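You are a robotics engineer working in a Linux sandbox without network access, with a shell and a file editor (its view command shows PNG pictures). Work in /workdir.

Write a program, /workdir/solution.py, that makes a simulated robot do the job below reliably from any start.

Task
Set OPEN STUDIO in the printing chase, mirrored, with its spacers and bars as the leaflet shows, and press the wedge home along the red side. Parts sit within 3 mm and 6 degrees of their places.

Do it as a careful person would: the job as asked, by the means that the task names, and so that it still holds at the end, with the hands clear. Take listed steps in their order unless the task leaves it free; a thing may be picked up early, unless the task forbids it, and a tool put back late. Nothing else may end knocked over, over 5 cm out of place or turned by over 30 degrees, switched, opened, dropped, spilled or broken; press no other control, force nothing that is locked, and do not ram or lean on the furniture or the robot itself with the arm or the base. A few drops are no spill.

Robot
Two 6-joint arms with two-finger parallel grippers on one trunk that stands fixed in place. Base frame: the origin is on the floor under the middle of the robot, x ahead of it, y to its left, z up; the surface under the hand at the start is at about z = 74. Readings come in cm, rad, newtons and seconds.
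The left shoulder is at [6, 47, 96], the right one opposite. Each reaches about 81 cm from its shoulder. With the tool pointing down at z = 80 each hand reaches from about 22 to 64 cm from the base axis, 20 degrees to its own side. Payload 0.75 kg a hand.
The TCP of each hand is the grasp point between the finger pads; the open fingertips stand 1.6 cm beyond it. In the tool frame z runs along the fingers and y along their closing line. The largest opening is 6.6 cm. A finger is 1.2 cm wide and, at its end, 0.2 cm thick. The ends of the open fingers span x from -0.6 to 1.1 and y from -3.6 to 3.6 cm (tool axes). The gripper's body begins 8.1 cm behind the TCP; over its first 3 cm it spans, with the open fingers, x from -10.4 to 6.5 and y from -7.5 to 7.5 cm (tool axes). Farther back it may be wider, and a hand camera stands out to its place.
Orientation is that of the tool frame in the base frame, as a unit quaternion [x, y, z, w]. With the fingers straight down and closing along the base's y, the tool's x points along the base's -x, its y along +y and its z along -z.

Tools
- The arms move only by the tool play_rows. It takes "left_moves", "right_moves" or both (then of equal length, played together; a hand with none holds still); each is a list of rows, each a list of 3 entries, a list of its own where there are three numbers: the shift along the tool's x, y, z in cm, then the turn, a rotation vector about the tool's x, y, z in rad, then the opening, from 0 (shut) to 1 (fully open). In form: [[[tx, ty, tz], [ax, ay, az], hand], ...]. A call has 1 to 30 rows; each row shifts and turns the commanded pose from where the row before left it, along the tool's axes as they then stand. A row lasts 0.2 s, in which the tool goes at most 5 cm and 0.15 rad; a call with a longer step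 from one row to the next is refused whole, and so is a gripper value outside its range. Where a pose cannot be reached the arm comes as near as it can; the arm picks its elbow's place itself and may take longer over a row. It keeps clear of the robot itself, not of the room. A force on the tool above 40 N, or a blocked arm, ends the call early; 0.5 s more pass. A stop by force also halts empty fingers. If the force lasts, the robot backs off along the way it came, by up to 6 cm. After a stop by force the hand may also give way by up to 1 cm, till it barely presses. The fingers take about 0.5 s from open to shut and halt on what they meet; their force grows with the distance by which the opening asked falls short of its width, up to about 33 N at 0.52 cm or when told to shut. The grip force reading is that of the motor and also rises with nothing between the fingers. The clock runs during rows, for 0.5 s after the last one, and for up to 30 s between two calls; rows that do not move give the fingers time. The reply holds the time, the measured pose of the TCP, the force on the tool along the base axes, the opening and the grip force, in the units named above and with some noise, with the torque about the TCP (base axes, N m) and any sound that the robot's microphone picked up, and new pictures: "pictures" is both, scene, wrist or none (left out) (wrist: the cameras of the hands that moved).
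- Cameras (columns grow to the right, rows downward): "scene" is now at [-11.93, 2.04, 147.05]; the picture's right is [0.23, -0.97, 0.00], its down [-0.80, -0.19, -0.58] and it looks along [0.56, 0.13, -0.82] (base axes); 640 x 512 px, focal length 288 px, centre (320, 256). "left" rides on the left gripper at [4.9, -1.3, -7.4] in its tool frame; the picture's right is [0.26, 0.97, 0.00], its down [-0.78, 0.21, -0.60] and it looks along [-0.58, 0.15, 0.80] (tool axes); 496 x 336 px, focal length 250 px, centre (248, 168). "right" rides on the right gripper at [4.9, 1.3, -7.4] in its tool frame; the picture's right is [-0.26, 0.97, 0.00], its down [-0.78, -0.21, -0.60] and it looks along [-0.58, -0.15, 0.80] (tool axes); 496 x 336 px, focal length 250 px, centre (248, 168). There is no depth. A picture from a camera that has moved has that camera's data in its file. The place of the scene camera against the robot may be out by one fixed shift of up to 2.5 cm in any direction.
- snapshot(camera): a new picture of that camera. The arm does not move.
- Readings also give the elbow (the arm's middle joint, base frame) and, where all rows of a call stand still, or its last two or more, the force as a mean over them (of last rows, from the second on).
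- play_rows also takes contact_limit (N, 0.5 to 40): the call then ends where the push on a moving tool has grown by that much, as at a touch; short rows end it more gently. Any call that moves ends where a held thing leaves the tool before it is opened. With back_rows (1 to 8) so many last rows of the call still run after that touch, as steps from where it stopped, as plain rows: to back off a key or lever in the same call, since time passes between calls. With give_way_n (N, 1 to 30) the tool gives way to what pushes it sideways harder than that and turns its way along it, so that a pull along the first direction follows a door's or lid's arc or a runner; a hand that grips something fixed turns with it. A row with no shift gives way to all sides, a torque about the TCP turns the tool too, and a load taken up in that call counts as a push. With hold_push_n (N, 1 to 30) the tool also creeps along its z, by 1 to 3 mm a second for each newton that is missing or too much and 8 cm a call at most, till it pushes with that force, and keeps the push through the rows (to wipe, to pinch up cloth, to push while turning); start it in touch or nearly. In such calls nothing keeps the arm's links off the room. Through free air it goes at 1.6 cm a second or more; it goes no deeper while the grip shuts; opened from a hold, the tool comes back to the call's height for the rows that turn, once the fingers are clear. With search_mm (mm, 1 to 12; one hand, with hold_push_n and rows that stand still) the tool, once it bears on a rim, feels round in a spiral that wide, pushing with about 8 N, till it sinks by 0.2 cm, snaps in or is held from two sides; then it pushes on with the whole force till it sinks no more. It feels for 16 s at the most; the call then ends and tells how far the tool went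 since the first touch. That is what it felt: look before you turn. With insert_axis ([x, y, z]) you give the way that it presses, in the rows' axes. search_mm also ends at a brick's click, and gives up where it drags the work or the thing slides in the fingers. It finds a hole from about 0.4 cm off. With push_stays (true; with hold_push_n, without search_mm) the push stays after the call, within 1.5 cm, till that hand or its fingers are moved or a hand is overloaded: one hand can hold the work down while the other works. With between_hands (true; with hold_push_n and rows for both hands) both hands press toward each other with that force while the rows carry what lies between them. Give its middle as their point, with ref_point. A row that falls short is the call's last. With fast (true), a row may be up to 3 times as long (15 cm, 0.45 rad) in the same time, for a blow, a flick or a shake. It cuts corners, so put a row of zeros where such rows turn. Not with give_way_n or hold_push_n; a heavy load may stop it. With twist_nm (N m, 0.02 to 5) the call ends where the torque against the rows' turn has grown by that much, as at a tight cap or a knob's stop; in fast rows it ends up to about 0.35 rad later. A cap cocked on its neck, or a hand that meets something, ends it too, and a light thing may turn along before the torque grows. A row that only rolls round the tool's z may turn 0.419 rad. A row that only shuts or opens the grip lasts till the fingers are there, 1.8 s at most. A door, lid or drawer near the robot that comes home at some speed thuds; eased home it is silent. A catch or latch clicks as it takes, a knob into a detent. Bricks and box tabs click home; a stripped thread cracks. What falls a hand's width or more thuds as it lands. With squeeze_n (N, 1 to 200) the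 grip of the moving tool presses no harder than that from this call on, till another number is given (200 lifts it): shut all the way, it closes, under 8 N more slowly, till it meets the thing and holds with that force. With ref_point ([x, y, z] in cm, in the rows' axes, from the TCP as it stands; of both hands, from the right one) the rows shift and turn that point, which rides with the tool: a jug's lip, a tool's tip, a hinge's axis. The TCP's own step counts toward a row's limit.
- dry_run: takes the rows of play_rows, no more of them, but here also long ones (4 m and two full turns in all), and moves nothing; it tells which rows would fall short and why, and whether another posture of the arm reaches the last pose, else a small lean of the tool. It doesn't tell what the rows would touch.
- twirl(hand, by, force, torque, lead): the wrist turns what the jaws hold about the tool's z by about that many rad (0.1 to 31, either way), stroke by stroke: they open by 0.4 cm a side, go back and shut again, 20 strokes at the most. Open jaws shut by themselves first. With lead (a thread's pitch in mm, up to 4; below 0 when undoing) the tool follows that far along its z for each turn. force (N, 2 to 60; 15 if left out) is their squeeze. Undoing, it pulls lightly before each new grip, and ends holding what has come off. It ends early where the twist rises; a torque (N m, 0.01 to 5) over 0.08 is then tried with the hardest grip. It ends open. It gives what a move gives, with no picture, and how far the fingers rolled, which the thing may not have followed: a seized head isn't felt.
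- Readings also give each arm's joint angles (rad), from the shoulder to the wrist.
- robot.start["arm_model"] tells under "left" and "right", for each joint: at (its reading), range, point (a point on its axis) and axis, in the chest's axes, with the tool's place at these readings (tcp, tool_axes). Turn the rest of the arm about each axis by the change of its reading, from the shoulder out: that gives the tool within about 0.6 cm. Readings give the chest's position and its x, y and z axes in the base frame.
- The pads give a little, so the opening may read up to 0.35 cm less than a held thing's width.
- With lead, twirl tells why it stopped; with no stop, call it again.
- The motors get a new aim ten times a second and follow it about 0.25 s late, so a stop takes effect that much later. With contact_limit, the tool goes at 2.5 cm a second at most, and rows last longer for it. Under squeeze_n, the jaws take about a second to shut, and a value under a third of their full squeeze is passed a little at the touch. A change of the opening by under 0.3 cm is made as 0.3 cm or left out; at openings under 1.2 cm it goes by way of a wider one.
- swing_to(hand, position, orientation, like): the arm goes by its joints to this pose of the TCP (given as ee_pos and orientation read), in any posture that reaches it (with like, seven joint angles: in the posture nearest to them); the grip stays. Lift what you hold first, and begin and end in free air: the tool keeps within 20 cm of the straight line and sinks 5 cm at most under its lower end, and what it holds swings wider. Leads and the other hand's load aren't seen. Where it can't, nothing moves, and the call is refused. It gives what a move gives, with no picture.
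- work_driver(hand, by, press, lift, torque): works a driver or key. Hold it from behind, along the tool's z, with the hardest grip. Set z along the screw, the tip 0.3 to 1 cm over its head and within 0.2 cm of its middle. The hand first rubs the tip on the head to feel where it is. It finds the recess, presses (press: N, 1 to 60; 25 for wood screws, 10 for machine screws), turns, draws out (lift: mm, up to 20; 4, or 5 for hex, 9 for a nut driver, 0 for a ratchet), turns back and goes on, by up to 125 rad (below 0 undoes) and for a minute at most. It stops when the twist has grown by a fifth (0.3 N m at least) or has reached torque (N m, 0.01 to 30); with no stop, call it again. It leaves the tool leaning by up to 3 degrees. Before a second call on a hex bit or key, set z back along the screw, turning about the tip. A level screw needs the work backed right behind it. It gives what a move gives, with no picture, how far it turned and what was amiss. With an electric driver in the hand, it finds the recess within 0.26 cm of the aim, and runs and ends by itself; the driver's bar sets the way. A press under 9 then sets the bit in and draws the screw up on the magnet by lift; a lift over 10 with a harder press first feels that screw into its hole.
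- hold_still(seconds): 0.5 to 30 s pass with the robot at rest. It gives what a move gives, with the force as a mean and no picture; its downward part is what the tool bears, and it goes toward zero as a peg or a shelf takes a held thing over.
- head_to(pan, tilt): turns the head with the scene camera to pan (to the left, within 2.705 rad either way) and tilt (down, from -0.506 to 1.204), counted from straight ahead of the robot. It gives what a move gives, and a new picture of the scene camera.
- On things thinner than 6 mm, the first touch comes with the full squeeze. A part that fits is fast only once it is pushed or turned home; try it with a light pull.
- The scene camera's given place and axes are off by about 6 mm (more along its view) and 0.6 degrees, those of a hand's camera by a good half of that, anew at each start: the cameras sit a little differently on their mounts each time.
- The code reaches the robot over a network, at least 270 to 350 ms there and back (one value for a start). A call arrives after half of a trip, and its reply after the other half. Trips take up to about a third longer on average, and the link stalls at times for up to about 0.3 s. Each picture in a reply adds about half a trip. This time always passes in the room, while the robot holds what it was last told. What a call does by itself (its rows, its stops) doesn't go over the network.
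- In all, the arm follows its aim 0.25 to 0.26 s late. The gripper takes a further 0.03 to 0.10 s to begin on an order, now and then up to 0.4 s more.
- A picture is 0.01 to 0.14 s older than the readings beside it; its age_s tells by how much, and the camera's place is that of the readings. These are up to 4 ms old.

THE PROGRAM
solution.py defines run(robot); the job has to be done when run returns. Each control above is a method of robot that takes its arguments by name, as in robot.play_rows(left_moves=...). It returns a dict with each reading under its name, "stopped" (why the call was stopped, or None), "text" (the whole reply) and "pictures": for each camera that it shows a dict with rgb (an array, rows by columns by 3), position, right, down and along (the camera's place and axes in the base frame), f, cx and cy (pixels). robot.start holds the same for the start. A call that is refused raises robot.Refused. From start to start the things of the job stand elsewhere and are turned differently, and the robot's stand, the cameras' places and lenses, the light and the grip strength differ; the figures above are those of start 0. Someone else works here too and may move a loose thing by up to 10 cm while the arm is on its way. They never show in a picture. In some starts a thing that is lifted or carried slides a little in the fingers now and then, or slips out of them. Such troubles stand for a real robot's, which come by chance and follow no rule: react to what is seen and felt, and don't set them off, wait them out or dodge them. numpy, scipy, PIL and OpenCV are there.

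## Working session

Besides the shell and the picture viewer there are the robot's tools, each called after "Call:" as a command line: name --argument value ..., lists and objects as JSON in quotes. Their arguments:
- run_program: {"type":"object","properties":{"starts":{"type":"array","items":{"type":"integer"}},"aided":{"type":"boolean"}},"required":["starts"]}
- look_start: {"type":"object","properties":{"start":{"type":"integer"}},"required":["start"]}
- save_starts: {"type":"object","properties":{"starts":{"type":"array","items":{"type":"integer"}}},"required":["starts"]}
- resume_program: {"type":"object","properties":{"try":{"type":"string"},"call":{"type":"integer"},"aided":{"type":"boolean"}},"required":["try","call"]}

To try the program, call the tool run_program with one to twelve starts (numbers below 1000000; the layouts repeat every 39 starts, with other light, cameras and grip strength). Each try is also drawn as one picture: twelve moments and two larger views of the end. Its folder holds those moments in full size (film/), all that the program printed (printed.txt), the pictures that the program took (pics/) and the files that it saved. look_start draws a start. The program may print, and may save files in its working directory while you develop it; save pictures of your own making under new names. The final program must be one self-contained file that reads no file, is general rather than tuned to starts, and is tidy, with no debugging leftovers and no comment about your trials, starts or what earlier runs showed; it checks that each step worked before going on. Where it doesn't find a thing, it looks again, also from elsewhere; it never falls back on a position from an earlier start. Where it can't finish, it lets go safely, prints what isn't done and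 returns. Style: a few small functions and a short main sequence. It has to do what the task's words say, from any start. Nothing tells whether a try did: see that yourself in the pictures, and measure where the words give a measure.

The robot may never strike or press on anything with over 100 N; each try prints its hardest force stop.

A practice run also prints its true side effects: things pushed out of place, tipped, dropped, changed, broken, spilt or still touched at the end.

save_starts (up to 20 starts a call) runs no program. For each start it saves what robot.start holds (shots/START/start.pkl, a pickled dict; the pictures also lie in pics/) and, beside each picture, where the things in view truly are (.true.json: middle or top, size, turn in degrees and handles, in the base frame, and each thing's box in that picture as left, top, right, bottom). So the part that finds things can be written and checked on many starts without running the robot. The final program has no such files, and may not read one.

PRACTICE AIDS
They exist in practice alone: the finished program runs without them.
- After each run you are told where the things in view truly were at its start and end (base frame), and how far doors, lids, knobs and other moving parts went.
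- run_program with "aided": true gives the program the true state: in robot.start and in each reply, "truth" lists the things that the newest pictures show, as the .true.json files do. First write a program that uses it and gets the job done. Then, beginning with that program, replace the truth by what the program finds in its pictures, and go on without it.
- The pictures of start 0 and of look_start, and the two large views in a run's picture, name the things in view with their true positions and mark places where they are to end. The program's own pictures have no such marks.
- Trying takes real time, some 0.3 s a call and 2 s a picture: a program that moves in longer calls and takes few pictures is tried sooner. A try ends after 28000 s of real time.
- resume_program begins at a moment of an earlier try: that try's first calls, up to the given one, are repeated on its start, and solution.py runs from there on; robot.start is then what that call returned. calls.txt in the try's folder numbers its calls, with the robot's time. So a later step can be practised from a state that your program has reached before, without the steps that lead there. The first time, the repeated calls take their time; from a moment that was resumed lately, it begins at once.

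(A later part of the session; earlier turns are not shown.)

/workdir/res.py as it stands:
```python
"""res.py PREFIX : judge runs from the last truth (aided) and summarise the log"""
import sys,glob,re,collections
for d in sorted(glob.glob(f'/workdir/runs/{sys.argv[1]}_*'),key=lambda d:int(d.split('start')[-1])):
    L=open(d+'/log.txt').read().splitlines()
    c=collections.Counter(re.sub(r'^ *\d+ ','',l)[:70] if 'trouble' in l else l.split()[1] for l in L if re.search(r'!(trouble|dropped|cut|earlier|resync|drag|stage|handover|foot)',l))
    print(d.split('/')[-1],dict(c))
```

Call:
run_program --starts '[17,19,26,27,32,33,34,37,38,7,14,22]' --aided true

```text
start 17: the program ran to its end; ended at 1500 s after 688 calls; force stops 0; side effects: none; picture: runs/040_start17/film.png
truly, at the start (base frame, cm): printing chase middle [52.2, 4.0, 74.8], turned -90.0 degrees; metal spacer middle [46.2, -11.7, 75.6], turned 0.0 degrees; letter o block middle [55.9, 27.0, 76.0], turned -90.0 degrees; letter p block middle [37.5, 4.2, 75.2], turned 56.0 degrees; letter e block middle [62.8, 32.0, 75.2], turned 40.0 degrees; letter n block middle [48.6, 42.3, 75.2], turned 173.0 degrees; metal spacer middle [43.6, -22.9, 75.3], turned 139.0 degrees; spacing bar middle [58.4, -15.7, 75.6], turned -90.0 degrees; letter s block middle [39.1, 19.1, 75.2], turned -81.0 degrees; letter t block middle [54.9, 20.5, 76.0], turned 73.0 degrees; letter u block middle [48.5, 24.2, 76.0], turned -90.0 degrees; letter d block middle [42.8, 44.5, 75.2], turned -48.0 degrees; letter i block middle [67.0, 29.8, 75.2], turned 178.0 degrees; letter o block middle [48.5, 20.5, 76.0], turned -90.0 degrees; spacing bar middle [53.9, -19.4, 75.6], turned 90.0 degrees; locking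 wedge middle [50.3, -15.7, 76.1], turned -90.0 degrees
truly, at the end (base frame, cm): printing chase middle [52.0, 6.0, 74.8], turned -89.0 degrees; metal spacer middle [56.1, 0.1, 75.2], turned 90.0 degrees; letter o block middle [50.9, 11.4, 75.6], turned 90.0 degrees; letter p block middle [56.1, 4.9, 75.6], turned -90.0 degrees; letter e block middle [56.0, 7.2, 75.6], turned -90.0 degrees; letter n block middle [56.0, 9.6, 75.6], turned 90.0 degrees; metal spacer middle [56.0, 11.9, 75.2], turned -90.0 degrees; spacing bar middle [48.4, 6.0, 75.2], turned -90.0 degrees; letter s block middle [51.0, 0.2, 75.6], turned 90.0 degrees; letter t block middle [51.0, 2.5, 75.6], turned -90.0 degrees; letter u block middle [51.0, 4.9, 75.6], turned -90.0 degrees; letter d block middle [50.9, 7.4, 75.6], turned -90.0 degrees; letter i block middle [50.9, 9.4, 75.6], turned 90.0 degrees; letter o block middle [56.1, 2.3, 75.6], turned 90.0 degrees; spacing bar middle [53.5, 5.9, 75.2], turned 90.0 degrees; locking wedge middle [46.9, 5.9, 75.8], turned -90.0 degrees
 282 !trouble the right arm cannot reach along its way
calls 689 pics 115 real 1723s cpu 86s clock 1500

start 19: the program ran to its end; ended at 1474 s after 655 calls; force stops 0; side effects: none; picture: runs/040_start19/film.png
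truly, at the start (base frame, cm): printing chase middle [52.2, 9.0, 74.8], turned -90.0 degrees; metal spacer middle [46.2, -6.7, 75.6], turned 0.0 degrees; letter o block middle [55.9, 30.3, 76.0], turned 159.0 degrees; letter p block middle [40.7, 21.5, 75.2], turned 152.0 degrees; letter e block middle [55.9, 25.5, 76.0], turned -90.0 degrees; letter n block middle [39.9, 47.6, 75.2], turned 57.0 degrees; metal spacer middle [41.5, -10.1, 74.8], turned 31.0 degrees; spacing bar middle [64.6, -16.3, 75.3], turned 162.0 degrees; letter s block middle [35.5, 30.0, 75.2], turned -60.0 degrees; letter t block middle [55.9, 21.8, 76.0], turned -90.0 degrees; letter u block middle [42.1, 27.0, 75.2], turned 65.0 degrees; letter d block middle [39.5, 41.7, 75.2], turned 63.0 degrees; letter i block middle [64.7, 35.2, 75.2], turned -166.0 degrees; letter o block middle [48.5, 25.5, 76.0], turned -90.0 degrees; spacing bar middle [54.0, -14.7, 75.6], turned -90.0 degrees; locking wedge middle [50.3, -10.7, 76.1], turned -90.0 degrees
truly, at the end (base frame, cm): printing chase middle [51.7, 9.9, 74.8], turned -90.0 degrees; metal spacer middle [55.8, 3.9, 75.2], turned 90.0 degrees; letter o block middle [50.6, 15.3, 75.6], turned -90.0 degrees; letter p block middle [55.8, 8.8, 75.6], turned -90.0 degrees; letter e block middle [55.8, 11.0, 75.6], turned -90.0 degrees; letter n block middle [55.7, 13.5, 75.6], turned -90.0 degrees; metal spacer middle [55.7, 15.8, 75.2], turned -90.0 degrees; spacing bar middle [48.1, 9.8, 75.2], turned -90.0 degrees; letter s block middle [50.7, 4.1, 75.6], turned 90.0 degrees; letter t block middle [50.7, 6.3, 75.6], turned -90.0 degrees; letter u block middle [50.7, 8.7, 75.6], turned -90.0 degrees; letter d block middle [50.7,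 11.3, 75.6], turned -90.0 degrees; letter i block middle [50.6, 13.3, 75.6], turned 90.0 degrees; letter o block middle [55.8, 6.2, 75.6], turned -90.0 degrees; spacing bar middle [53.2, 9.8, 75.2], turned -90.0 degrees; locking wedge middle [46.6, 9.8, 75.8], turned -90.0 degrees
calls 656 pics 109 real 1629s cpu 71s clock 1474

start 26: the program ran to its end; ended at 1453 s after 631 calls; force stops 0; side effects: none; picture: runs/040_start26/film.png
truly, at the start (base frame, cm): printing chase middle [52.2, 4.0, 74.8], turned -90.0 degrees; metal spacer middle [46.2, -11.7, 75.6], turned 0.0 degrees; letter o block middle [63.5, 33.4, 75.2], turned 93.0 degrees; letter p block middle [48.5, 16.9, 76.0], turned -90.0 degrees; letter e block middle [55.9, 20.5, 76.0], turned -90.0 degrees; letter n block middle [52.2, 43.7, 75.2], turned 105.0 degrees; metal spacer middle [42.2, -21.1, 74.9], turned 163.0 degrees; spacing bar middle [58.4, -15.7, 75.6], turned -90.0 degrees; letter s block middle [48.5, 31.7, 76.0], turned -90.0 degrees; letter t block middle [55.9, 16.8, 76.0], turned -90.0 degrees; letter u block middle [48.5, 24.2, 76.0], turned -90.0 degrees; letter d block middle [40.5, 35.8, 75.2], turned -111.0 degrees; letter i block middle [62.9, 28.6, 75.2], turned 178.0 degrees; letter o block middle [42.1, 23.5, 75.2], turned -23.0 degrees; spacing bar middle [54.3, -15.7, 75.6], turned -90.0 degrees; locking wedge middle [50.3, -15.7, 76.1], turned -90.0 degrees
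truly, at the end (base frame, cm): printing chase middle [52.0, 4.0, 74.8], turned -90.0 degrees; metal spacer middle [56.1, -1.9, 75.2], turned 90.0 degrees; letter o block middle [51.0, 9.4, 75.6], turned -90.0 degrees; letter p block middle [56.1, 2.9, 75.6], turned -90.0 degrees; letter e block middle [56.1, 5.2, 75.6], turned -90.0 degrees; letter n block middle [56.1, 7.6, 75.6], turned -90.0 degrees; metal spacer middle [56.1, 10.0, 75.2], turned 90.0 degrees; spacing bar middle [48.5, 4.0, 75.2], turned -90.0 degrees; letter s block middle [51.0, -1.7, 75.6], turned 90.0 degrees; letter t block middle [51.0, 0.5, 75.6], turned -90.0 degrees; letter u block middle [51.0, 2.9, 75.6], turned -90.0 degrees; letter d block middle [51.0, 5.5, 75.6], turned -90.0 degrees; letter i block middle [51.0, 7.4, 75.6], turned 90.0 degrees; letter o block middle [56.1, 0.4, 75.6], turned 90.0 degrees; spacing bar middle [53.6, 4.0, 75.2], turned -90.0 degrees; locking wedge middle [46.9, 4.0, 75.8], turned -90.0 degrees
 496 !trouble the left hand has met something
calls 632 pics 106 real 1581s cpu 68s clock 1453

start 27: the program ran to its end; ended at 1398 s after 621 calls; force stops 0; side effects: none; picture: runs/040_start27/film.png
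truly, at the start (base frame, cm): printing chase middle [52.2, 4.0, 74.8], turned -90.0 degrees; metal spacer middle [46.2, -11.7, 75.6], turned 0.0 degrees; letter o block middle [55.9, 27.0, 76.0], turned -90.0 degrees; letter p block middle [47.4, 15.9, 76.0], turned -92.0 degrees; letter e block middle [66.3, 30.5, 75.2], turned -1.0 degrees; letter n block middle [55.8, 42.8, 75.2], turned -87.0 degrees; metal spacer middle [32.7, -11.2, 74.8], turned -51.0 degrees; spacing bar middle [58.4, -15.7, 75.6], turned -90.0 degrees; letter s block middle [35.0, 21.9, 75.2], turned -94.0 degrees; letter t block middle [55.9, 16.8, 76.0], turned -90.0 degrees; letter u block middle [48.5, 24.2, 76.0], turned -90.0 degrees; letter d block middle [38.4, 37.4, 75.2], turned -147.0 degrees; letter i block middle [55.9, 23.6, 76.0], turned -90.0 degrees; letter o block middle [48.5, 20.5, 76.0], turned -90.0 degrees; spacing bar middle [54.3, -15.7, 75.6], turned -90.0 degrees; locking wedge middle [50.3, -15.7, 76.1], turned -90.0 degrees
truly, at the end (base frame, cm): printing chase middle [51.7, 4.3, 74.8], turned -89.0 degrees; metal spacer middle [55.8, -1.6, 75.2], turned 91.0 degrees; letter o block middle [50.5, 9.7, 75.6], turned 91.0 degrees; letter p block middle [55.7, 3.2, 75.6], turned -89.0 degrees; letter e block middle [55.7, 5.5, 75.6], turned -89.0 degrees; letter n block middle [55.7, 7.9, 75.6], turned 91.0 degrees; metal spacer middle [55.6, 10.3, 75.2], turned -89.0 degrees; spacing bar middle [48.1, 4.3, 75.2], turned -89.0 degrees; letter s block middle [50.7, -1.4, 75.6], turned 91.0 degrees; letter t block middle [50.7, 0.8, 75.6], turned -89.0 degrees; letter u block middle [50.6, 3.2, 75.6], turned -89.0 degrees; letter d block middle [50.6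, 5.8, 75.6], turned -89.0 degrees; letter i block middle [50.6, 7.7, 75.6], turned 91.0 degrees; letter o block middle [55.8, 0.7, 75.6], turned 91.0 degrees; spacing bar middle [53.2, 4.3, 75.2], turned -89.0 degrees; locking wedge middle [46.5, 4.2, 75.8], turned -89.0 degrees
calls 622 pics 101 real 1563s cpu 71s clock 1398

start 32: the program ran to its end; ended at 1835 s after 837 calls; force stops 1, the hardest at 40 N; side effects: none; picture: runs/040_start32/film.png
truly, at the start (base frame, cm): printing chase middle [52.2, 4.0, 74.8], turned -90.0 degrees; metal spacer middle [48.6, -9.7, 75.6], turned 119.0 degrees; letter o block middle [55.9, 27.0, 76.0], turned -90.0 degrees; letter p block middle [48.5, 16.9, 76.0], turned -90.0 degrees; letter e block middle [61.9, 28.3, 75.2], turned 7.0 degrees; letter n block middle [49.9, 38.8, 75.6], turned -12.0 degrees; metal spacer middle [42.0, -23.5, 74.8], turned 41.0 degrees; spacing bar middle [58.4, -15.7, 75.6], turned -90.0 degrees; letter s block middle [34.6, 21.8, 75.2], turned -159.0 degrees; letter t block middle [55.9, 16.8, 76.0], turned -90.0 degrees; letter u block middle [48.5, 24.2, 76.0], turned -90.0 degrees; letter d block middle [39.7, 42.5, 75.2], turned 85.0 degrees; letter i block middle [65.6, 32.9, 75.2], turned 112.0 degrees; letter o block middle [48.5, 20.5, 76.0], turned -90.0 degrees; spacing bar middle [54.3, -15.7, 75.6], turned -90.0 degrees; locking wedge middle [39.6, -19.1, 75.2], turned 2.0 degrees
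truly, at the end (base frame, cm): printing chase middle [51.4, 6.4, 74.8], turned -89.0 degrees; metal spacer middle [55.6, 0.6, 75.2], turned 91.0 degrees; letter o block middle [50.2, 11.8, 75.6], turned 91.0 degrees; letter p block middle [55.5, 5.4, 75.6], turned -89.0 degrees; letter e block middle [55.4, 7.7, 75.6], turned -89.0 degrees; letter n block middle [55.4, 10.2, 75.6], turned 91.0 degrees; metal spacer middle [55.3, 12.5, 75.2], turned -89.0 degrees; spacing bar middle [47.8, 6.4, 75.2], turned -89.0 degrees; letter s block middle [50.5, 0.7, 75.6], turned 91.0 degrees; letter t block middle [50.4, 2.9, 75.6], turned -89.0 degrees; letter u block middle [50.4, 5.3, 75.6], turned -89.0 degrees; letter d block middle [50.3, 7.9, 75.6], turned -89.0 degrees; letter i block middle [50.3, 9.8, 75.6], turned 91.0 degrees; letter o block middle [55.6, 2.8, 75.6], turned -89.0 degrees; spacing bar middle [52.9, 6.4, 75.2], turned -89.0 degrees; locking wedge middle [46.3, 6.3, 75.8], turned -89.0 degrees
 111 !trouble the right hand has met something
 281 !trouble the spacer cannot be set with this grip
 612 !trouble the chase was out of sight
 694 !trouble no room for the fingers beside the wedge
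 731 !trouble the wedge lay too awkwardly to be passed on
 808 !cut short stopped in row 4 (left hand): the force on the tool passed its limit at 40 N (the readings are
 812 !resync [ 0.01 -0.03  0.    0.    0.    0.01]
calls 838 pics 150 real 2013s cpu 178s clock 1834

start 33: the program ran to its end; ended at 347 s after 100 calls; force stops 0; side effects: none; picture: runs/040_start33/film.png
truly, at the start (base frame, cm): printing chase middle [42.2, -1.5, 74.8], turned -92.0 degrees; metal spacer middle [33.7, -16.7, 75.4], turned -87.0 degrees; letter o block middle [45.4, 20.4, 76.0], turned 117.0 degrees; letter p block middle [38.5, 11.9, 76.0], turned -90.0 degrees; letter e block middle [43.8, 13.1, 76.0], turned -167.0 degrees; letter n block middle [40.6, 36.4, 75.2], turned -6.0 degrees; metal spacer middle [30.9, -23.5, 74.8], turned 49.0 degrees; spacing bar middle [48.4, -20.7, 75.6], turned -90.0 degrees; letter s block middle [38.5, 26.7, 76.0], turned -90.0 degrees; letter t block middle [51.2, 24.1, 75.2], turned -171.0 degrees; letter u block middle [38.7, 16.4, 76.0], turned 57.0 degrees; letter d block middle [32.1, 37.0, 75.2], turned -55.0 degrees; letter i block middle [55.8, 23.5, 75.2], turned -178.0 degrees; letter o block middle [32.7, 16.1, 75.6], turned -38.0 degrees; spacing bar middle [44.3, -20.7, 75.6], turned -90.0 degrees; locking wedge middle [40.9, -27.1, 75.5], turned -95.0 degrees
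truly, at the end (base frame, cm): printing chase middle [42.2, -1.5, 74.8], turned -92.0 degrees; metal spacer middle [33.7, -16.7, 75.4], turned -87.0 degrees; letter o block middle [45.4, 20.4, 76.0], turned 117.0 degrees; letter p block middle [38.5, 11.9, 76.0], turned -90.0 degrees; letter e block middle [43.8, 13.1, 76.0], turned -167.0 degrees; letter n block middle [40.6, 36.4, 75.2], turned -6.0 degrees; metal spacer middle [30.9, -23.5, 74.8], turned 49.0 degrees; spacing bar middle [48.4, -20.7, 75.6], turned -90.0 degrees; letter s block middle [38.5, 26.7, 76.0], turned -90.0 degrees; letter t block middle [51.2, 24.1, 75.2], turned -171.0 degrees; letter u block middle [38.7, 16.4, 76.0], turned 57.0 degrees; letter d block middle [32.1, 37.0, 75.2], turned -55.0 degrees; letter i block middle [55.8, 23.5, 75.2], turned -178.0 degrees; letter o block middle [32.7, 16.1, 75.6], turned -38.0 degrees; spacing bar middle [44.3, -20.7, 75.6], turned -90.0 degrees; locking wedge middle [40.9, -27.1, 75.5], turned -95.0 degrees
  51 !trouble the spacer is not where it was
Not done: could not draw the chase nearer (the spacer is not where it was).
calls 101 pics 48 real 319s cpu 34s clock 347

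start 34: the program ran to its end; ended at 1522 s after 678 calls; force stops 0; side effects: none; picture: runs/040_start34/film.png
truly, at the start (base frame, cm): printing chase middle [52.2, 4.0, 74.8], turned -90.0 degrees; metal spacer middle [43.7, -10.6, 75.4], turned 68.0 degrees; letter o block middle [64.6, 31.5, 75.2], turned -99.0 degrees; letter p block middle [40.8, 17.0, 75.2], turned -94.0 degrees; letter e block middle [55.9, 20.5, 76.0], turned -90.0 degrees; letter n block middle [56.6, 43.2, 75.2], turned 145.0 degrees; metal spacer middle [39.7, -23.4, 74.8], turned 40.0 degrees; spacing bar middle [58.4, -15.7, 75.6], turned -90.0 degrees; letter s block middle [33.7, 29.5, 75.2], turned -74.0 degrees; letter t block middle [57.5, 16.6, 76.0], turned 90.0 degrees; letter u block middle [48.5, 21.1, 76.0], turned -36.0 degrees; letter d block middle [39.3, 38.0, 75.2], turned 82.0 degrees; letter i block middle [62.8, 27.2, 75.2], turned 92.0 degrees; letter o block middle [42.1, 21.6, 75.2], turned 70.0 degrees; spacing bar middle [54.3, -15.7, 75.6], turned -90.0 degrees; locking wedge middle [50.3, -15.7, 76.1], turned -90.0 degrees
truly, at the end (base frame, cm): printing chase middle [51.3, 5.1, 74.8], turned -90.0 degrees; metal spacer middle [55.4, -0.8, 75.2], turned 91.0 degrees; letter o block middle [50.2, 10.6, 75.6], turned 91.0 degrees; letter p block middle [55.3, 4.0, 75.6], turned -89.0 degrees; letter e block middle [55.3, 6.2, 75.6], turned -89.0 degrees; letter n block middle [55.3, 8.7, 75.6], turned -89.0 degrees; metal spacer middle [55.3, 11.0, 75.2], turned 91.0 degrees; spacing bar middle [47.7, 5.1, 75.2], turned -89.0 degrees; letter s block middle [50.3, -0.6, 75.6], turned 91.0 degrees; letter t block middle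 [50.3, 1.6, 75.6], turned -89.0 degrees; letter u block middle [50.2, 4.0, 75.6], turned -89.0 degrees; letter d block middle [50.2, 6.6, 75.6], turned -89.0 degrees; letter i block middle [50.2, 8.5, 75.6], turned 91.0 degrees; letter o block middle [55.4, 1.4, 75.6], turned -89.0 degrees; spacing bar middle [52.8, 5.1, 75.2], turned -89.0 degrees; locking wedge middle [46.1, 5.1, 75.8], turned -89.0 degrees
  73 !trouble the spacer is not where it was
calls 679 pics 122 real 1678s cpu 72s clock 1522

start 37: the program ran to its end; ended at 14691 s after 3847 calls; force stops 0; side effects: none; picture: runs/040_start37/film.png
truly, at the start (base frame, cm): printing chase middle [42.2, 9.0, 74.8], turned -90.0 degrees; metal spacer middle [39.5, -6.0, 75.6], turned -15.0 degrees; letter o block middle [53.2, 36.2, 75.2], turned -174.0 degrees; letter p block middle [29.3, 22.3, 75.2], turned 38.0 degrees; letter e block middle [45.9, 25.5, 76.0], turned -90.0 degrees; letter n block middle [33.0, 39.2, 75.6], turned 16.0 degrees; metal spacer middle [36.2, -11.6, 75.6], turned 175.0 degrees; spacing bar middle [48.4, -10.7, 75.6], turned -90.0 degrees; letter s block middle [27.7, 34.1, 75.2], turned 148.0 degrees; letter t block middle [47.8, 32.0, 76.0], turned 88.0 degrees; letter u block middle [38.5, 29.2, 76.0], turned -90.0 degrees; letter d block middle [43.5, 48.4, 75.2], turned -79.0 degrees; letter i block middle [45.9, 28.6, 76.0], turned -90.0 degrees; letter o block middle [32.6, 33.3, 75.5], turned 68.0 degrees; spacing bar middle [44.3, -10.7, 75.6], turned -90.0 degrees; locking wedge middle [41.2, -16.4, 75.5], turned 88.0 degrees
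truly, at the end (base frame, cm): printing chase middle [42.0, 9.2, 74.8], turned -89.0 degrees; metal spacer middle [45.7, 3.3, 75.2], turned -89.0 degrees; letter o block middle [45.7, 5.5, 75.6], turned 91.0 degrees; letter p block middle [45.8, 8.1, 75.6], turned -89.0 degrees; letter e block middle [45.7, 10.4, 75.6], turned -89.0 degrees; letter n block middle [45.6, 12.8, 75.6], turned 91.0 degrees; metal spacer middle [45.5, 15.2, 75.2], turned 89.0 degrees; spacing bar middle [43.0, 9.2, 75.2], turned -89.0 degrees; letter s block middle [40.5, 3.4, 75.6], turned -89.0 degrees; letter t block middle [40.5, 5.7, 75.6], turned -89.0 degrees; letter u block middle [40.5, 8.1, 75.6], turned -89.0 degrees; letter d block middle [40.4, 10.7, 75.6], turned -89.0 degrees; letter i block middle [40.1, 12.6, 75.6], turned 91.0 degrees; letter o block middle [32.6, 33.3, 75.5], turned 69.0 degrees; spacing bar middle [44.3, -10.7, 75.6], turned -90.0 degrees; locking wedge middle [41.2, -16.4, 75.5], turned 88.0 degrees
 105 !trouble the D lies otherwise than it seemed
 598 !trouble not found: O
2034 !resync [-0.01  0.01 -0.03 -0.01  0.01 -0.  ]
2064 !resync [ 0.01  0.   -0.03  0.    0.01  0.01]
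2168 !resync [ 0.01 -0.01  0.03  0.02 -0.01  0.01]
2172 !resync [-0.    0.   -0.03 -0.01  0.01  0.01]
2178 !resync [ 0.    0.   -0.04 -0.03  0.02  0.02]
3529 !resync [-0.01  0.   -0.03 -0.01 -0.   -0.02]
3539 !resync [-0.01 -0.01 -0.03  0.05  0.02 -0.02]
3683 !resync [-0.01 -0.02 -0.02  0.   -0.01 -0.02]
3687 !resync [-0.01 -0.   -0.01  0.05  0.04 -0.02]
3817 !resync [-0.02 -0.02 -0.    0.02 -0.02 -0.05]
Not done: could not set the O, part 13 of 15 (not found: O).
3821 !resync [-0.01 -0.04 -0.02  0.13  0.02 -0.09]
3826 !trouble the O is not where it was
3839 !cut short stopped in row 4 (left hand): the arm was blocked (hand on something outside); the commanded p
3843 !resync [-0.   -0.05 -0.01  0.02  0.   -0.02]
calls 3848 pics 1452 real 16010s cpu 2603s clock 14691

start 38: the program ran to its end; ended at 1237 s after 655 calls; force stops 0; side effects: none; picture: runs/040_start38/film.png
truly, at the start (base frame, cm): printing chase middle [47.2, 4.0, 74.8], turned -90.0 degrees; metal spacer middle [41.2, -11.7, 75.6], turned 0.0 degrees; letter o block middle [50.9, 27.0, 76.0], turned -90.0 degrees; letter p block middle [43.5, 16.9, 76.0], turned -90.0 degrees; letter e block middle [50.9, 20.5, 76.0], turned -90.0 degrees; letter n block middle [44.8, 41.3, 75.2], turned 14.0 degrees; metal spacer middle [34.8, -13.5, 74.8], turned 9.0 degrees; spacing bar middle [53.4, -15.7, 75.6], turned -90.0 degrees; letter s block middle [31.2, 28.2, 75.2], turned 167.0 degrees; letter t block middle [61.5, 30.3, 75.2], turned 75.0 degrees; letter u block middle [43.5, 24.2, 76.0], turned -90.0 degrees; letter d block middle [41.3, 34.1, 76.0], turned -33.0 degrees; letter i block middle [50.1, 16.8, 76.0], turned -99.0 degrees; letter o block middle [43.5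, 20.5, 76.0], turned -90.0 degrees; spacing bar middle [49.3, -15.7, 75.6], turned -90.0 degrees; locking wedge middle [41.3, -25.6, 75.0], turned 0.0 degrees
truly, at the end (base frame, cm): printing chase middle [37.2, 3.8, 74.8], turned -90.0 degrees; metal spacer middle [41.4, -2.1, 75.2], turned 90.0 degrees; letter o block middle [50.9, 27.0, 76.0], turned -90.0 degrees; letter p block middle [41.4, 2.7, 75.6], turned -90.0 degrees; letter e block middle [41.4, 4.9, 75.6], turned -90.0 degrees; letter n block middle [41.3, 7.4, 75.6], turned -90.0 degrees; metal spacer middle [41.3, 9.7, 75.2], turned -90.0 degrees; spacing bar middle [53.4, -15.7, 75.6], turned -90.0 degrees; letter s block middle [35.9, -1.8, 75.6], turned -90.0 degrees; letter t block middle [61.5, 30.3, 75.2], turned 75.0 degrees; letter u block middle [43.5, 24.2, 76.0], turned -90.0 degrees; letter d block middle [41.3, 34.1, 76.0], turned -33.0 degrees; letter i block middle [50.1, 16.8, 76.0], turned -99.0 degrees; letter o block middle [41.4, 0.1, 75.6], turned 90.0 degrees; spacing bar middle [38.8, 3.9, 75.2], turned -90.0 degrees; locking wedge middle [41.3, -25.6, 75.0], turned 0.0 degrees
  80 !trouble the spacer is not where it was
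 360 !trouble the left hand has met something
 372 !resync [ 0.    0.01  0.   -0.    0.    0.01]
 398 !resync [-0.    0.    0.02 -0.   -0.    0.01]
 431 !resync [ 0.    0.01  0.02  0.    0.   -0.  ]
 462 !resync [0.   0.01 0.01 0.   0.01 0.  ]
 497 !resync [ 0.    0.01  0.02  0.   -0.    0.  ]
 543 !resync [ 0.    0.01  0.01 -0.    0.   -0.  ]
 559 !resync [ 0.    0.    0.03 -0.01 -0.01  0.01]
 586 !resync [ 0.    0.02 -0.01  0.    0.02 -0.  ]
 598 !resync [ 0.    0.01  0.02 -0.01  0.    0.  ]
 625 !resync [ 0.    0.02 -0.01 -0.    0.02 -0.  ]
Not done: could not set the T, part 9 of 15 (the left hand has met something).
 642 !cut short None [('left hand out of reach, approached as far as the arm can', 'row 15 (row 15: joint 6 at
 642 !trouble the left arm was stopped: out of reach
 643 !cut short None [('left hand out of reach, approached as far as the arm can', 'row 3 (row 3: joint 6 at i
 645 !cut short None [('left hand out of reach, approached as far as the arm can', 'row 3 (row 3: joint 6 at i
 646 !cut short None [('left hand out of reach, approached as far as the arm can', 'row 4 (row 4: joint 6 at i
 647 !cut short None [('left hand out of reach, approached as far as the arm can', 'row 4 (row 4: joint 6 at i
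Not done: could not push the chase back (the left arm was stopped: out of reach).
 650 !cut short None [('left hand out of reach, approached as far as the arm can', 'row 6 (row 6: joint 6 at i
 651 !cut short None [('left hand out of reach, approached as far as the arm can', 'row 9 (row 9: joint 6 at i
 654 !resync [-0.03  0.12  0.02 -0.01 -0.03 -0.05]
calls 656 pics 96 real 1190s cpu 58s clock 1237

start 7: the program ran to its end; ended at 1426 s after 629 calls; force stops 1, the hardest at 40 N; side effects: none; picture: runs/040_start7/film.png
truly, at the start (base frame, cm): printing chase middle [52.3, 10.0, 74.8], turned -88.0 degrees; metal spacer middle [46.2, -6.7, 75.6], turned 0.0 degrees; letter o block middle [65.8, 35.5, 75.2], turned 5.0 degrees; letter p block middle [38.1, 14.5, 75.2], turned -47.0 degrees; letter e block middle [55.9, 25.5, 76.0], turned -90.0 degrees; letter n block middle [44.4, 45.9, 75.2], turned 53.0 degrees; metal spacer middle [46.6, -17.9, 75.6], turned -97.0 degrees; spacing bar middle [58.4, -10.7, 75.6], turned -90.0 degrees; letter s block middle [48.5, 36.7, 76.0], turned -90.0 degrees; letter t block middle [55.9, 21.9, 76.0], turned -90.0 degrees; letter u block middle [42.7, 28.3, 75.6], turned -120.0 degrees; letter d block middle [35.3, 39.1, 75.2], turned 120.0 degrees; letter i block middle [52.5, 29.5, 76.0], turned 179.0 degrees; letter o block middle [48.5, 25.5, 76.0], turned -90.0 degrees; spacing bar middle [60.2, -20.3, 74.8], turned 1.0 degrees; locking wedge middle [50.3, -10.7, 76.1], turned -90.0 degrees
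truly, at the end (base frame, cm): printing chase middle [51.7, 11.3, 74.8], turned -88.0 degrees; metal spacer middle [56.0, 5.5, 75.2], turned 92.0 degrees; letter o block middle [50.5, 16.7, 75.6], turned -88.0 degrees; letter p block middle [55.8, 10.3, 75.6], turned -88.0 degrees; letter e block middle [55.7, 12.6, 75.6], turned -88.0 degrees; letter n block middle [55.6, 15.0, 75.6], turned -88.0 degrees; metal spacer middle [55.5, 17.4, 75.2], turned 92.0 degrees; spacing bar middle [53.2, 11.4, 75.2], turned -88.0 degrees; letter s block middle [50.9, 5.5, 75.6], turned 92.0 degrees; letter t block middle [50.8, 7.8, 75.6], turned -88.0 degrees; letter u block middle [50.7, 10.2, 75.6], turned -88.0 degrees; letter d block middle [50.6, 12.7, 75.6], turned -88.0 degrees; letter i block middle [50.6, 14.7, 75.6], turned 92.0 degrees; letter o block middle [55.9, 7.8, 75.6], turned 92.0 degrees; spacing bar middle [48.1, 11.2, 75.2], turned 92.0 degrees; locking wedge middle [46.6, 11.1, 75.8], turned -88.0 degrees
 367 !trouble the T is not where it was
 371 !trouble no room for the fingers beside the T
 601 !cut short stopped in row 4 (left hand): the force on the tool passed its limit at 40 N (the readings are
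calls 630 pics 115 real 1572s cpu 78s clock 1426

start 14: the program ran to its end; ended at 1545 s after 693 calls; force stops 0; side effects: none; picture: runs/040_start14/film.png
truly, at the start (base frame, cm): printing chase middle [52.2, -6.0, 74.8], turned -90.0 degrees; metal spacer middle [46.2, -17.3, 75.6], turned -112.0 degrees; letter o block middle [55.9, 17.0, 76.0], turned -90.0 degrees; letter p block middle [40.3, 7.5, 75.2], turned 82.0 degrees; letter e block middle [65.5, 20.5, 75.2], turned -94.0 degrees; letter n block middle [39.2, 29.0, 75.2], turned 56.0 degrees; metal spacer middle [43.1, -26.8, 75.3], turned 38.0 degrees; spacing bar middle [58.4, -25.7, 75.6], turned -90.0 degrees; letter s block middle [48.5, 21.7, 76.0], turned -90.0 degrees; letter t block middle [55.9, 6.9, 76.0], turned -90.0 degrees; letter u block middle [43.0, 13.5, 75.6], turned -123.0 degrees; letter d block middle [56.4, 33.8, 75.2], turned 16.0 degrees; letter i block middle [60.6, 21.0, 75.2], turned -173.0 degrees; letter o block middle [50.7, 11.6, 76.0], turned -2.0 degrees; spacing bar middle [54.3, -25.7, 75.6], turned -90.0 degrees; locking wedge middle [50.3, -25.7, 76.1], turned -90.0 degrees
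truly, at the end (base frame, cm): printing chase middle [51.8, -7.3, 74.8], turned -91.0 degrees; metal spacer middle [55.7, -13.3, 75.2], turned 89.0 degrees; letter o block middle [50.8, -1.8, 75.6], turned -91.0 degrees; letter p block middle [55.8, -8.4, 75.6], turned -91.0 degrees; letter e block middle [55.8, -6.2, 75.6], turned -91.0 degrees; letter n block middle [55.9, -3.7, 75.6], turned -91.0 degrees; metal spacer middle [55.9, -1.3, 75.2], turned -91.0 degrees; spacing bar middle [48.2, -7.2, 75.2], turned -91.0 degrees; letter s block middle [50.6, -13.0, 75.6], turned -91.0 degrees; letter t block middle [50.7, -10.7, 75.6], turned -91.0 degrees; letter u block middle [50.7, -8.3, 75.6], turned -91.0 degrees; letter d block middle [50.7, -5.8, 75.6], turned -91.0 degrees; letter i block middle [50.8, -3.8, 75.6], turned 89.0 degrees; letter o block middle [55.8, -11.0, 75.6], turned -91.0 degrees; spacing bar middle [53.3, -7.3, 75.2], turned 89.0 degrees; locking wedge middle [46.6, -7.2, 75.8], turned 89.0 degrees
 158 !trouble the P is not where it was
 163 !trouble the P lies otherwise than it seemed
 454 !trouble the left hand has met something
calls 694 pics 110 real 1739s cpu 74s clock 1545

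start 22: the program ran to its end; ended at 1484 s after 642 calls; force stops 0; side effects: none; picture: runs/040_start22/film.png
truly, at the start (base frame, cm): printing chase middle [52.2, 4.0, 74.8], turned -90.0 degrees; metal spacer middle [46.1, -9.2, 75.6], turned -123.0 degrees; letter o block middle [55.9, 27.0, 76.0], turned -90.0 degrees; letter p block middle [36.1, 17.3, 75.2], turned -1.0 degrees; letter e block middle [65.8, 30.2, 75.2], turned -170.0 degrees; letter n block middle [46.5, 40.8, 75.2], turned -138.0 degrees; metal spacer middle [45.6, -25.5, 74.8], turned -79.0 degrees; spacing bar middle [58.4, -15.7, 75.6], turned -90.0 degrees; letter s block middle [37.2, 27.0, 75.2], turned 116.0 degrees; letter t block middle [55.9, 16.9, 76.0], turned -90.0 degrees; letter u block middle [48.5, 24.2, 76.0], turned -90.0 degrees; letter d block middle [40.4, 39.7, 75.2], turned -44.0 degrees; letter i block middle [61.9, 32.6, 74.6], turned -121.0 degrees; letter o block middle [42.2, 19.2, 75.2], turned 3.0 degrees; spacing bar middle [54.3, -15.7, 75.6], turned -90.0 degrees; locking wedge middle [50.3, -15.7, 76.1], turned -90.0 degrees
truly, at the end (base frame, cm): printing chase middle [52.0, 5.1, 74.8], turned -90.0 degrees; metal spacer middle [56.0, 11.1, 75.2], turned 90.0 degrees; letter o block middle [50.9, 10.4, 75.6], turned 90.0 degrees; letter p block middle [56.1, 4.0, 75.6], turned -90.0 degrees; letter e block middle [56.0, 6.2, 75.6], turned -90.0 degrees; letter n block middle [56.0, 8.7, 75.6], turned 90.0 degrees; metal spacer middle [56.1, -0.9, 75.2], turned -90.0 degrees; spacing bar middle [48.4, 5.1, 75.2], turned -90.0 degrees; letter s block middle [51.0, -0.7, 75.6], turned -90.0 degrees; letter t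 block middle [51.0, 1.5, 75.6], turned -90.0 degrees; letter u block middle [51.0, 3.9, 75.6], turned -90.0 degrees; letter d block middle [50.9, 6.5, 75.6], turned -90.0 degrees; letter i block middle [50.9, 8.4, 75.6], turned 90.0 degrees; letter o block middle [56.1, 1.4, 75.6], turned -90.0 degrees; spacing bar middle [53.5, 5.0, 75.2], turned -90.0 degrees; locking wedge middle [46.8, 5.0, 75.8], turned -90.0 degrees
calls 643 pics 114 real 1635s cpu 82s clock 1484
```

```bash
cd /workdir && python3 res.py 040 && grep '!' runs/040_start33/log.txt | head -40
```

```text
040_start7 {'!stage': 3, '!trouble the T is not where it was': 1, '!trouble no room for the fingers beside the T': 1, '!cut': 1}
040_start14 {'!trouble the P is not where it was': 1, '!trouble the P lies otherwise than it seemed': 1, '!stage': 2, '!trouble the left hand has met something': 1}
040_start17 {'!stage': 5, '!trouble the right arm cannot reach along its way': 1}
040_start19 {'!stage': 2}
040_start22 {'!stage': 4}
040_start26 {'!stage': 2, '!trouble the left hand has met something': 1}
040_start27 {}
040_start32 {'!trouble the right hand has met something': 1, '!stage': 17, '!trouble the spacer cannot be set with this grip': 1, '!drag': 14, '!trouble the chase was out of sight': 7, '!trouble no room for the fingers beside the wedge': 1, '!handover': 2, '!trouble the wedge lay too awkwardly to be passed on': 1, '!foot': 1, '!cut': 1, '!resync': 1}
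040_start33 {'!stage': 12, '!trouble the spacer is not where it was': 12}
040_start34 {'!trouble the spacer is not where it was': 1, '!stage': 3}
040_start37 {'!trouble the D lies otherwise than it seemed': 1, '!stage': 2, '!trouble not found: O': 24, '!resync': 13, '!trouble the O is not where it was': 1, '!cut': 1}
040_start38 {'!trouble the spacer is not where it was': 1, '!trouble the left hand has met something': 24, '!resync': 11, '!cut': 10, '!trouble the left arm was stopped: out of reach': 10}
  49 !chase (42.05,-1.33,74.82 y-92.0 t0.4) (37.00,-1.33,74.82 y-92.0 t0.4)
  49 !stage spacer#16 (37.54,-7.67,75.42 y86.4 t5.0) right 4.75 (25.00,-1.33,74.95 y41.3 t0.0)
  51 !trouble the spacer is not where it was
  53 !chase (42.03,-1.31,74.82 y-92.0 t0.4) (37.00,-1.33,74.82 y-92.0 t0.4)
  53 !stage spacer#16 (37.42,-8.00,76.17 y86.0 t14.9) right 0.61 (25.00,-1.33,74.95 y40.8 t0.0)
  56 !trouble the spacer is not where it was
  58 !chase (42.06,-1.33,74.81 y-92.0 t0.3) (37.00,-1.33,74.82 y-92.0 t0.4)
  58 !stage spacer#16 (37.48,-7.96,76.21 y86.6 t19.1) right 0.60 (25.00,-1.33,74.95 y41.4 t0.0)
  60 !trouble the spacer is not where it was
  62 !chase (42.06,-1.33,74.80 y-92.1 t0.3) (37.00,-1.33,74.82 y-92.0 t0.4)
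  62 !stage spacer#16 (37.55,-7.92,76.24 y87.4 t22.9) right 0.59 (25.00,-1.33,74.95 y42.0 t0.0)
  64 !trouble the spacer is not where it was
  66 !chase (42.06,-1.33,74.80 y-92.1 t0.3) (37.00,-1.33,74.82 y-92.0 t0.4)
  66 !stage spacer#16 (37.56,-7.91,76.26 y87.5 t24.5) right 0.59 (25.00,-1.33,74.95 y42.1 t0.0)
  68 !trouble the spacer is not where it was
  70 !chase (42.06,-1.33,74.81 y-92.1 t0.3) (37.00,-1.33,74.82 y-92.0 t0.4)
  70 !stage spacer#16 (37.56,-7.89,76.28 y87.6 t26.3) right 0.59 (25.00,-1.33,74.95 y42.2 t0.0)
  72 !trouble the spacer is not where it was
  74 !chase (42.06,-1.33,74.81 y-92.1 t0.3) (37.00,-1.33,74.82 y-92.0 t0.4)
  74 !stage spacer#16 (37.56,-7.88,76.30 y87.6 t27.6) right 0.59 (25.00,-1.33,74.95 y42.2 t0.0)
  76 !trouble the spacer is not where it was
  78 !chase (42.06,-1.33,74.81 y-92.1 t0.3) (37.00,-1.33,74.82 y-92.0 t0.4)
  78 !stage spacer#16 (37.56,-7.87,76.31 y87.5 t28.6) right 0.59 (25.00,-1.33,74.95 y42.3 t0.0)
  80 !trouble the spacer is not where it was
  82 !chase (42.06,-1.32,74.81 y-92.1 t0.3) (37.00,-1.33,74.82 y-92.0 t0.4)
  82 !stage spacer#16 (37.60,-7.85,76.32 y87.6 t29.6) right 0.59 (25.00,-1.33,74.95 y42.4 t0.0)
  84 !trouble the spacer is not where it was
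  86 !chase (42.06,-1.32,74.81 y-92.1 t0.3) (37.00,-1.33,74.82 y-92.0 t0.4)
  86 !stage spacer#16 (37.59,-7.85,76.33 y87.6 t30.2) right 0.59 (25.00,-1.33,74.95 y42.4 t0.0)
  88 !trouble the spacer is not where it was
  90 !chase (42.06,-1.33,74.81 y-92.1 t0.3) (37.00,-1.33,74.82 y-92.0 t0.4)
  90 !stage spacer#16 (37.59,-7.84,76.33 y87.6 t30.7) right 0.59 (25.00,-1.33,74.95 y42.4 t0.0)
  92 !trouble the spacer is not where it was
  94 !chase (42.06,-1.33,74.81 y-92.1 t0.3) (37.00,-1.33,74.82 y-92.0 t0.4)
  94 !stage spacer#16 (37.59,-7.84,76.34 y87.6 t31.1) right 0.59 (25.00,-1.33,74.95 y42.4 t0.0)
  96 !trouble the spacer is not where it was
  98 !chase (42.05,-1.33,74.81 y-92.1 t0.3) (41.54,-1.33,74.82 y-92.0 t0.4)
```

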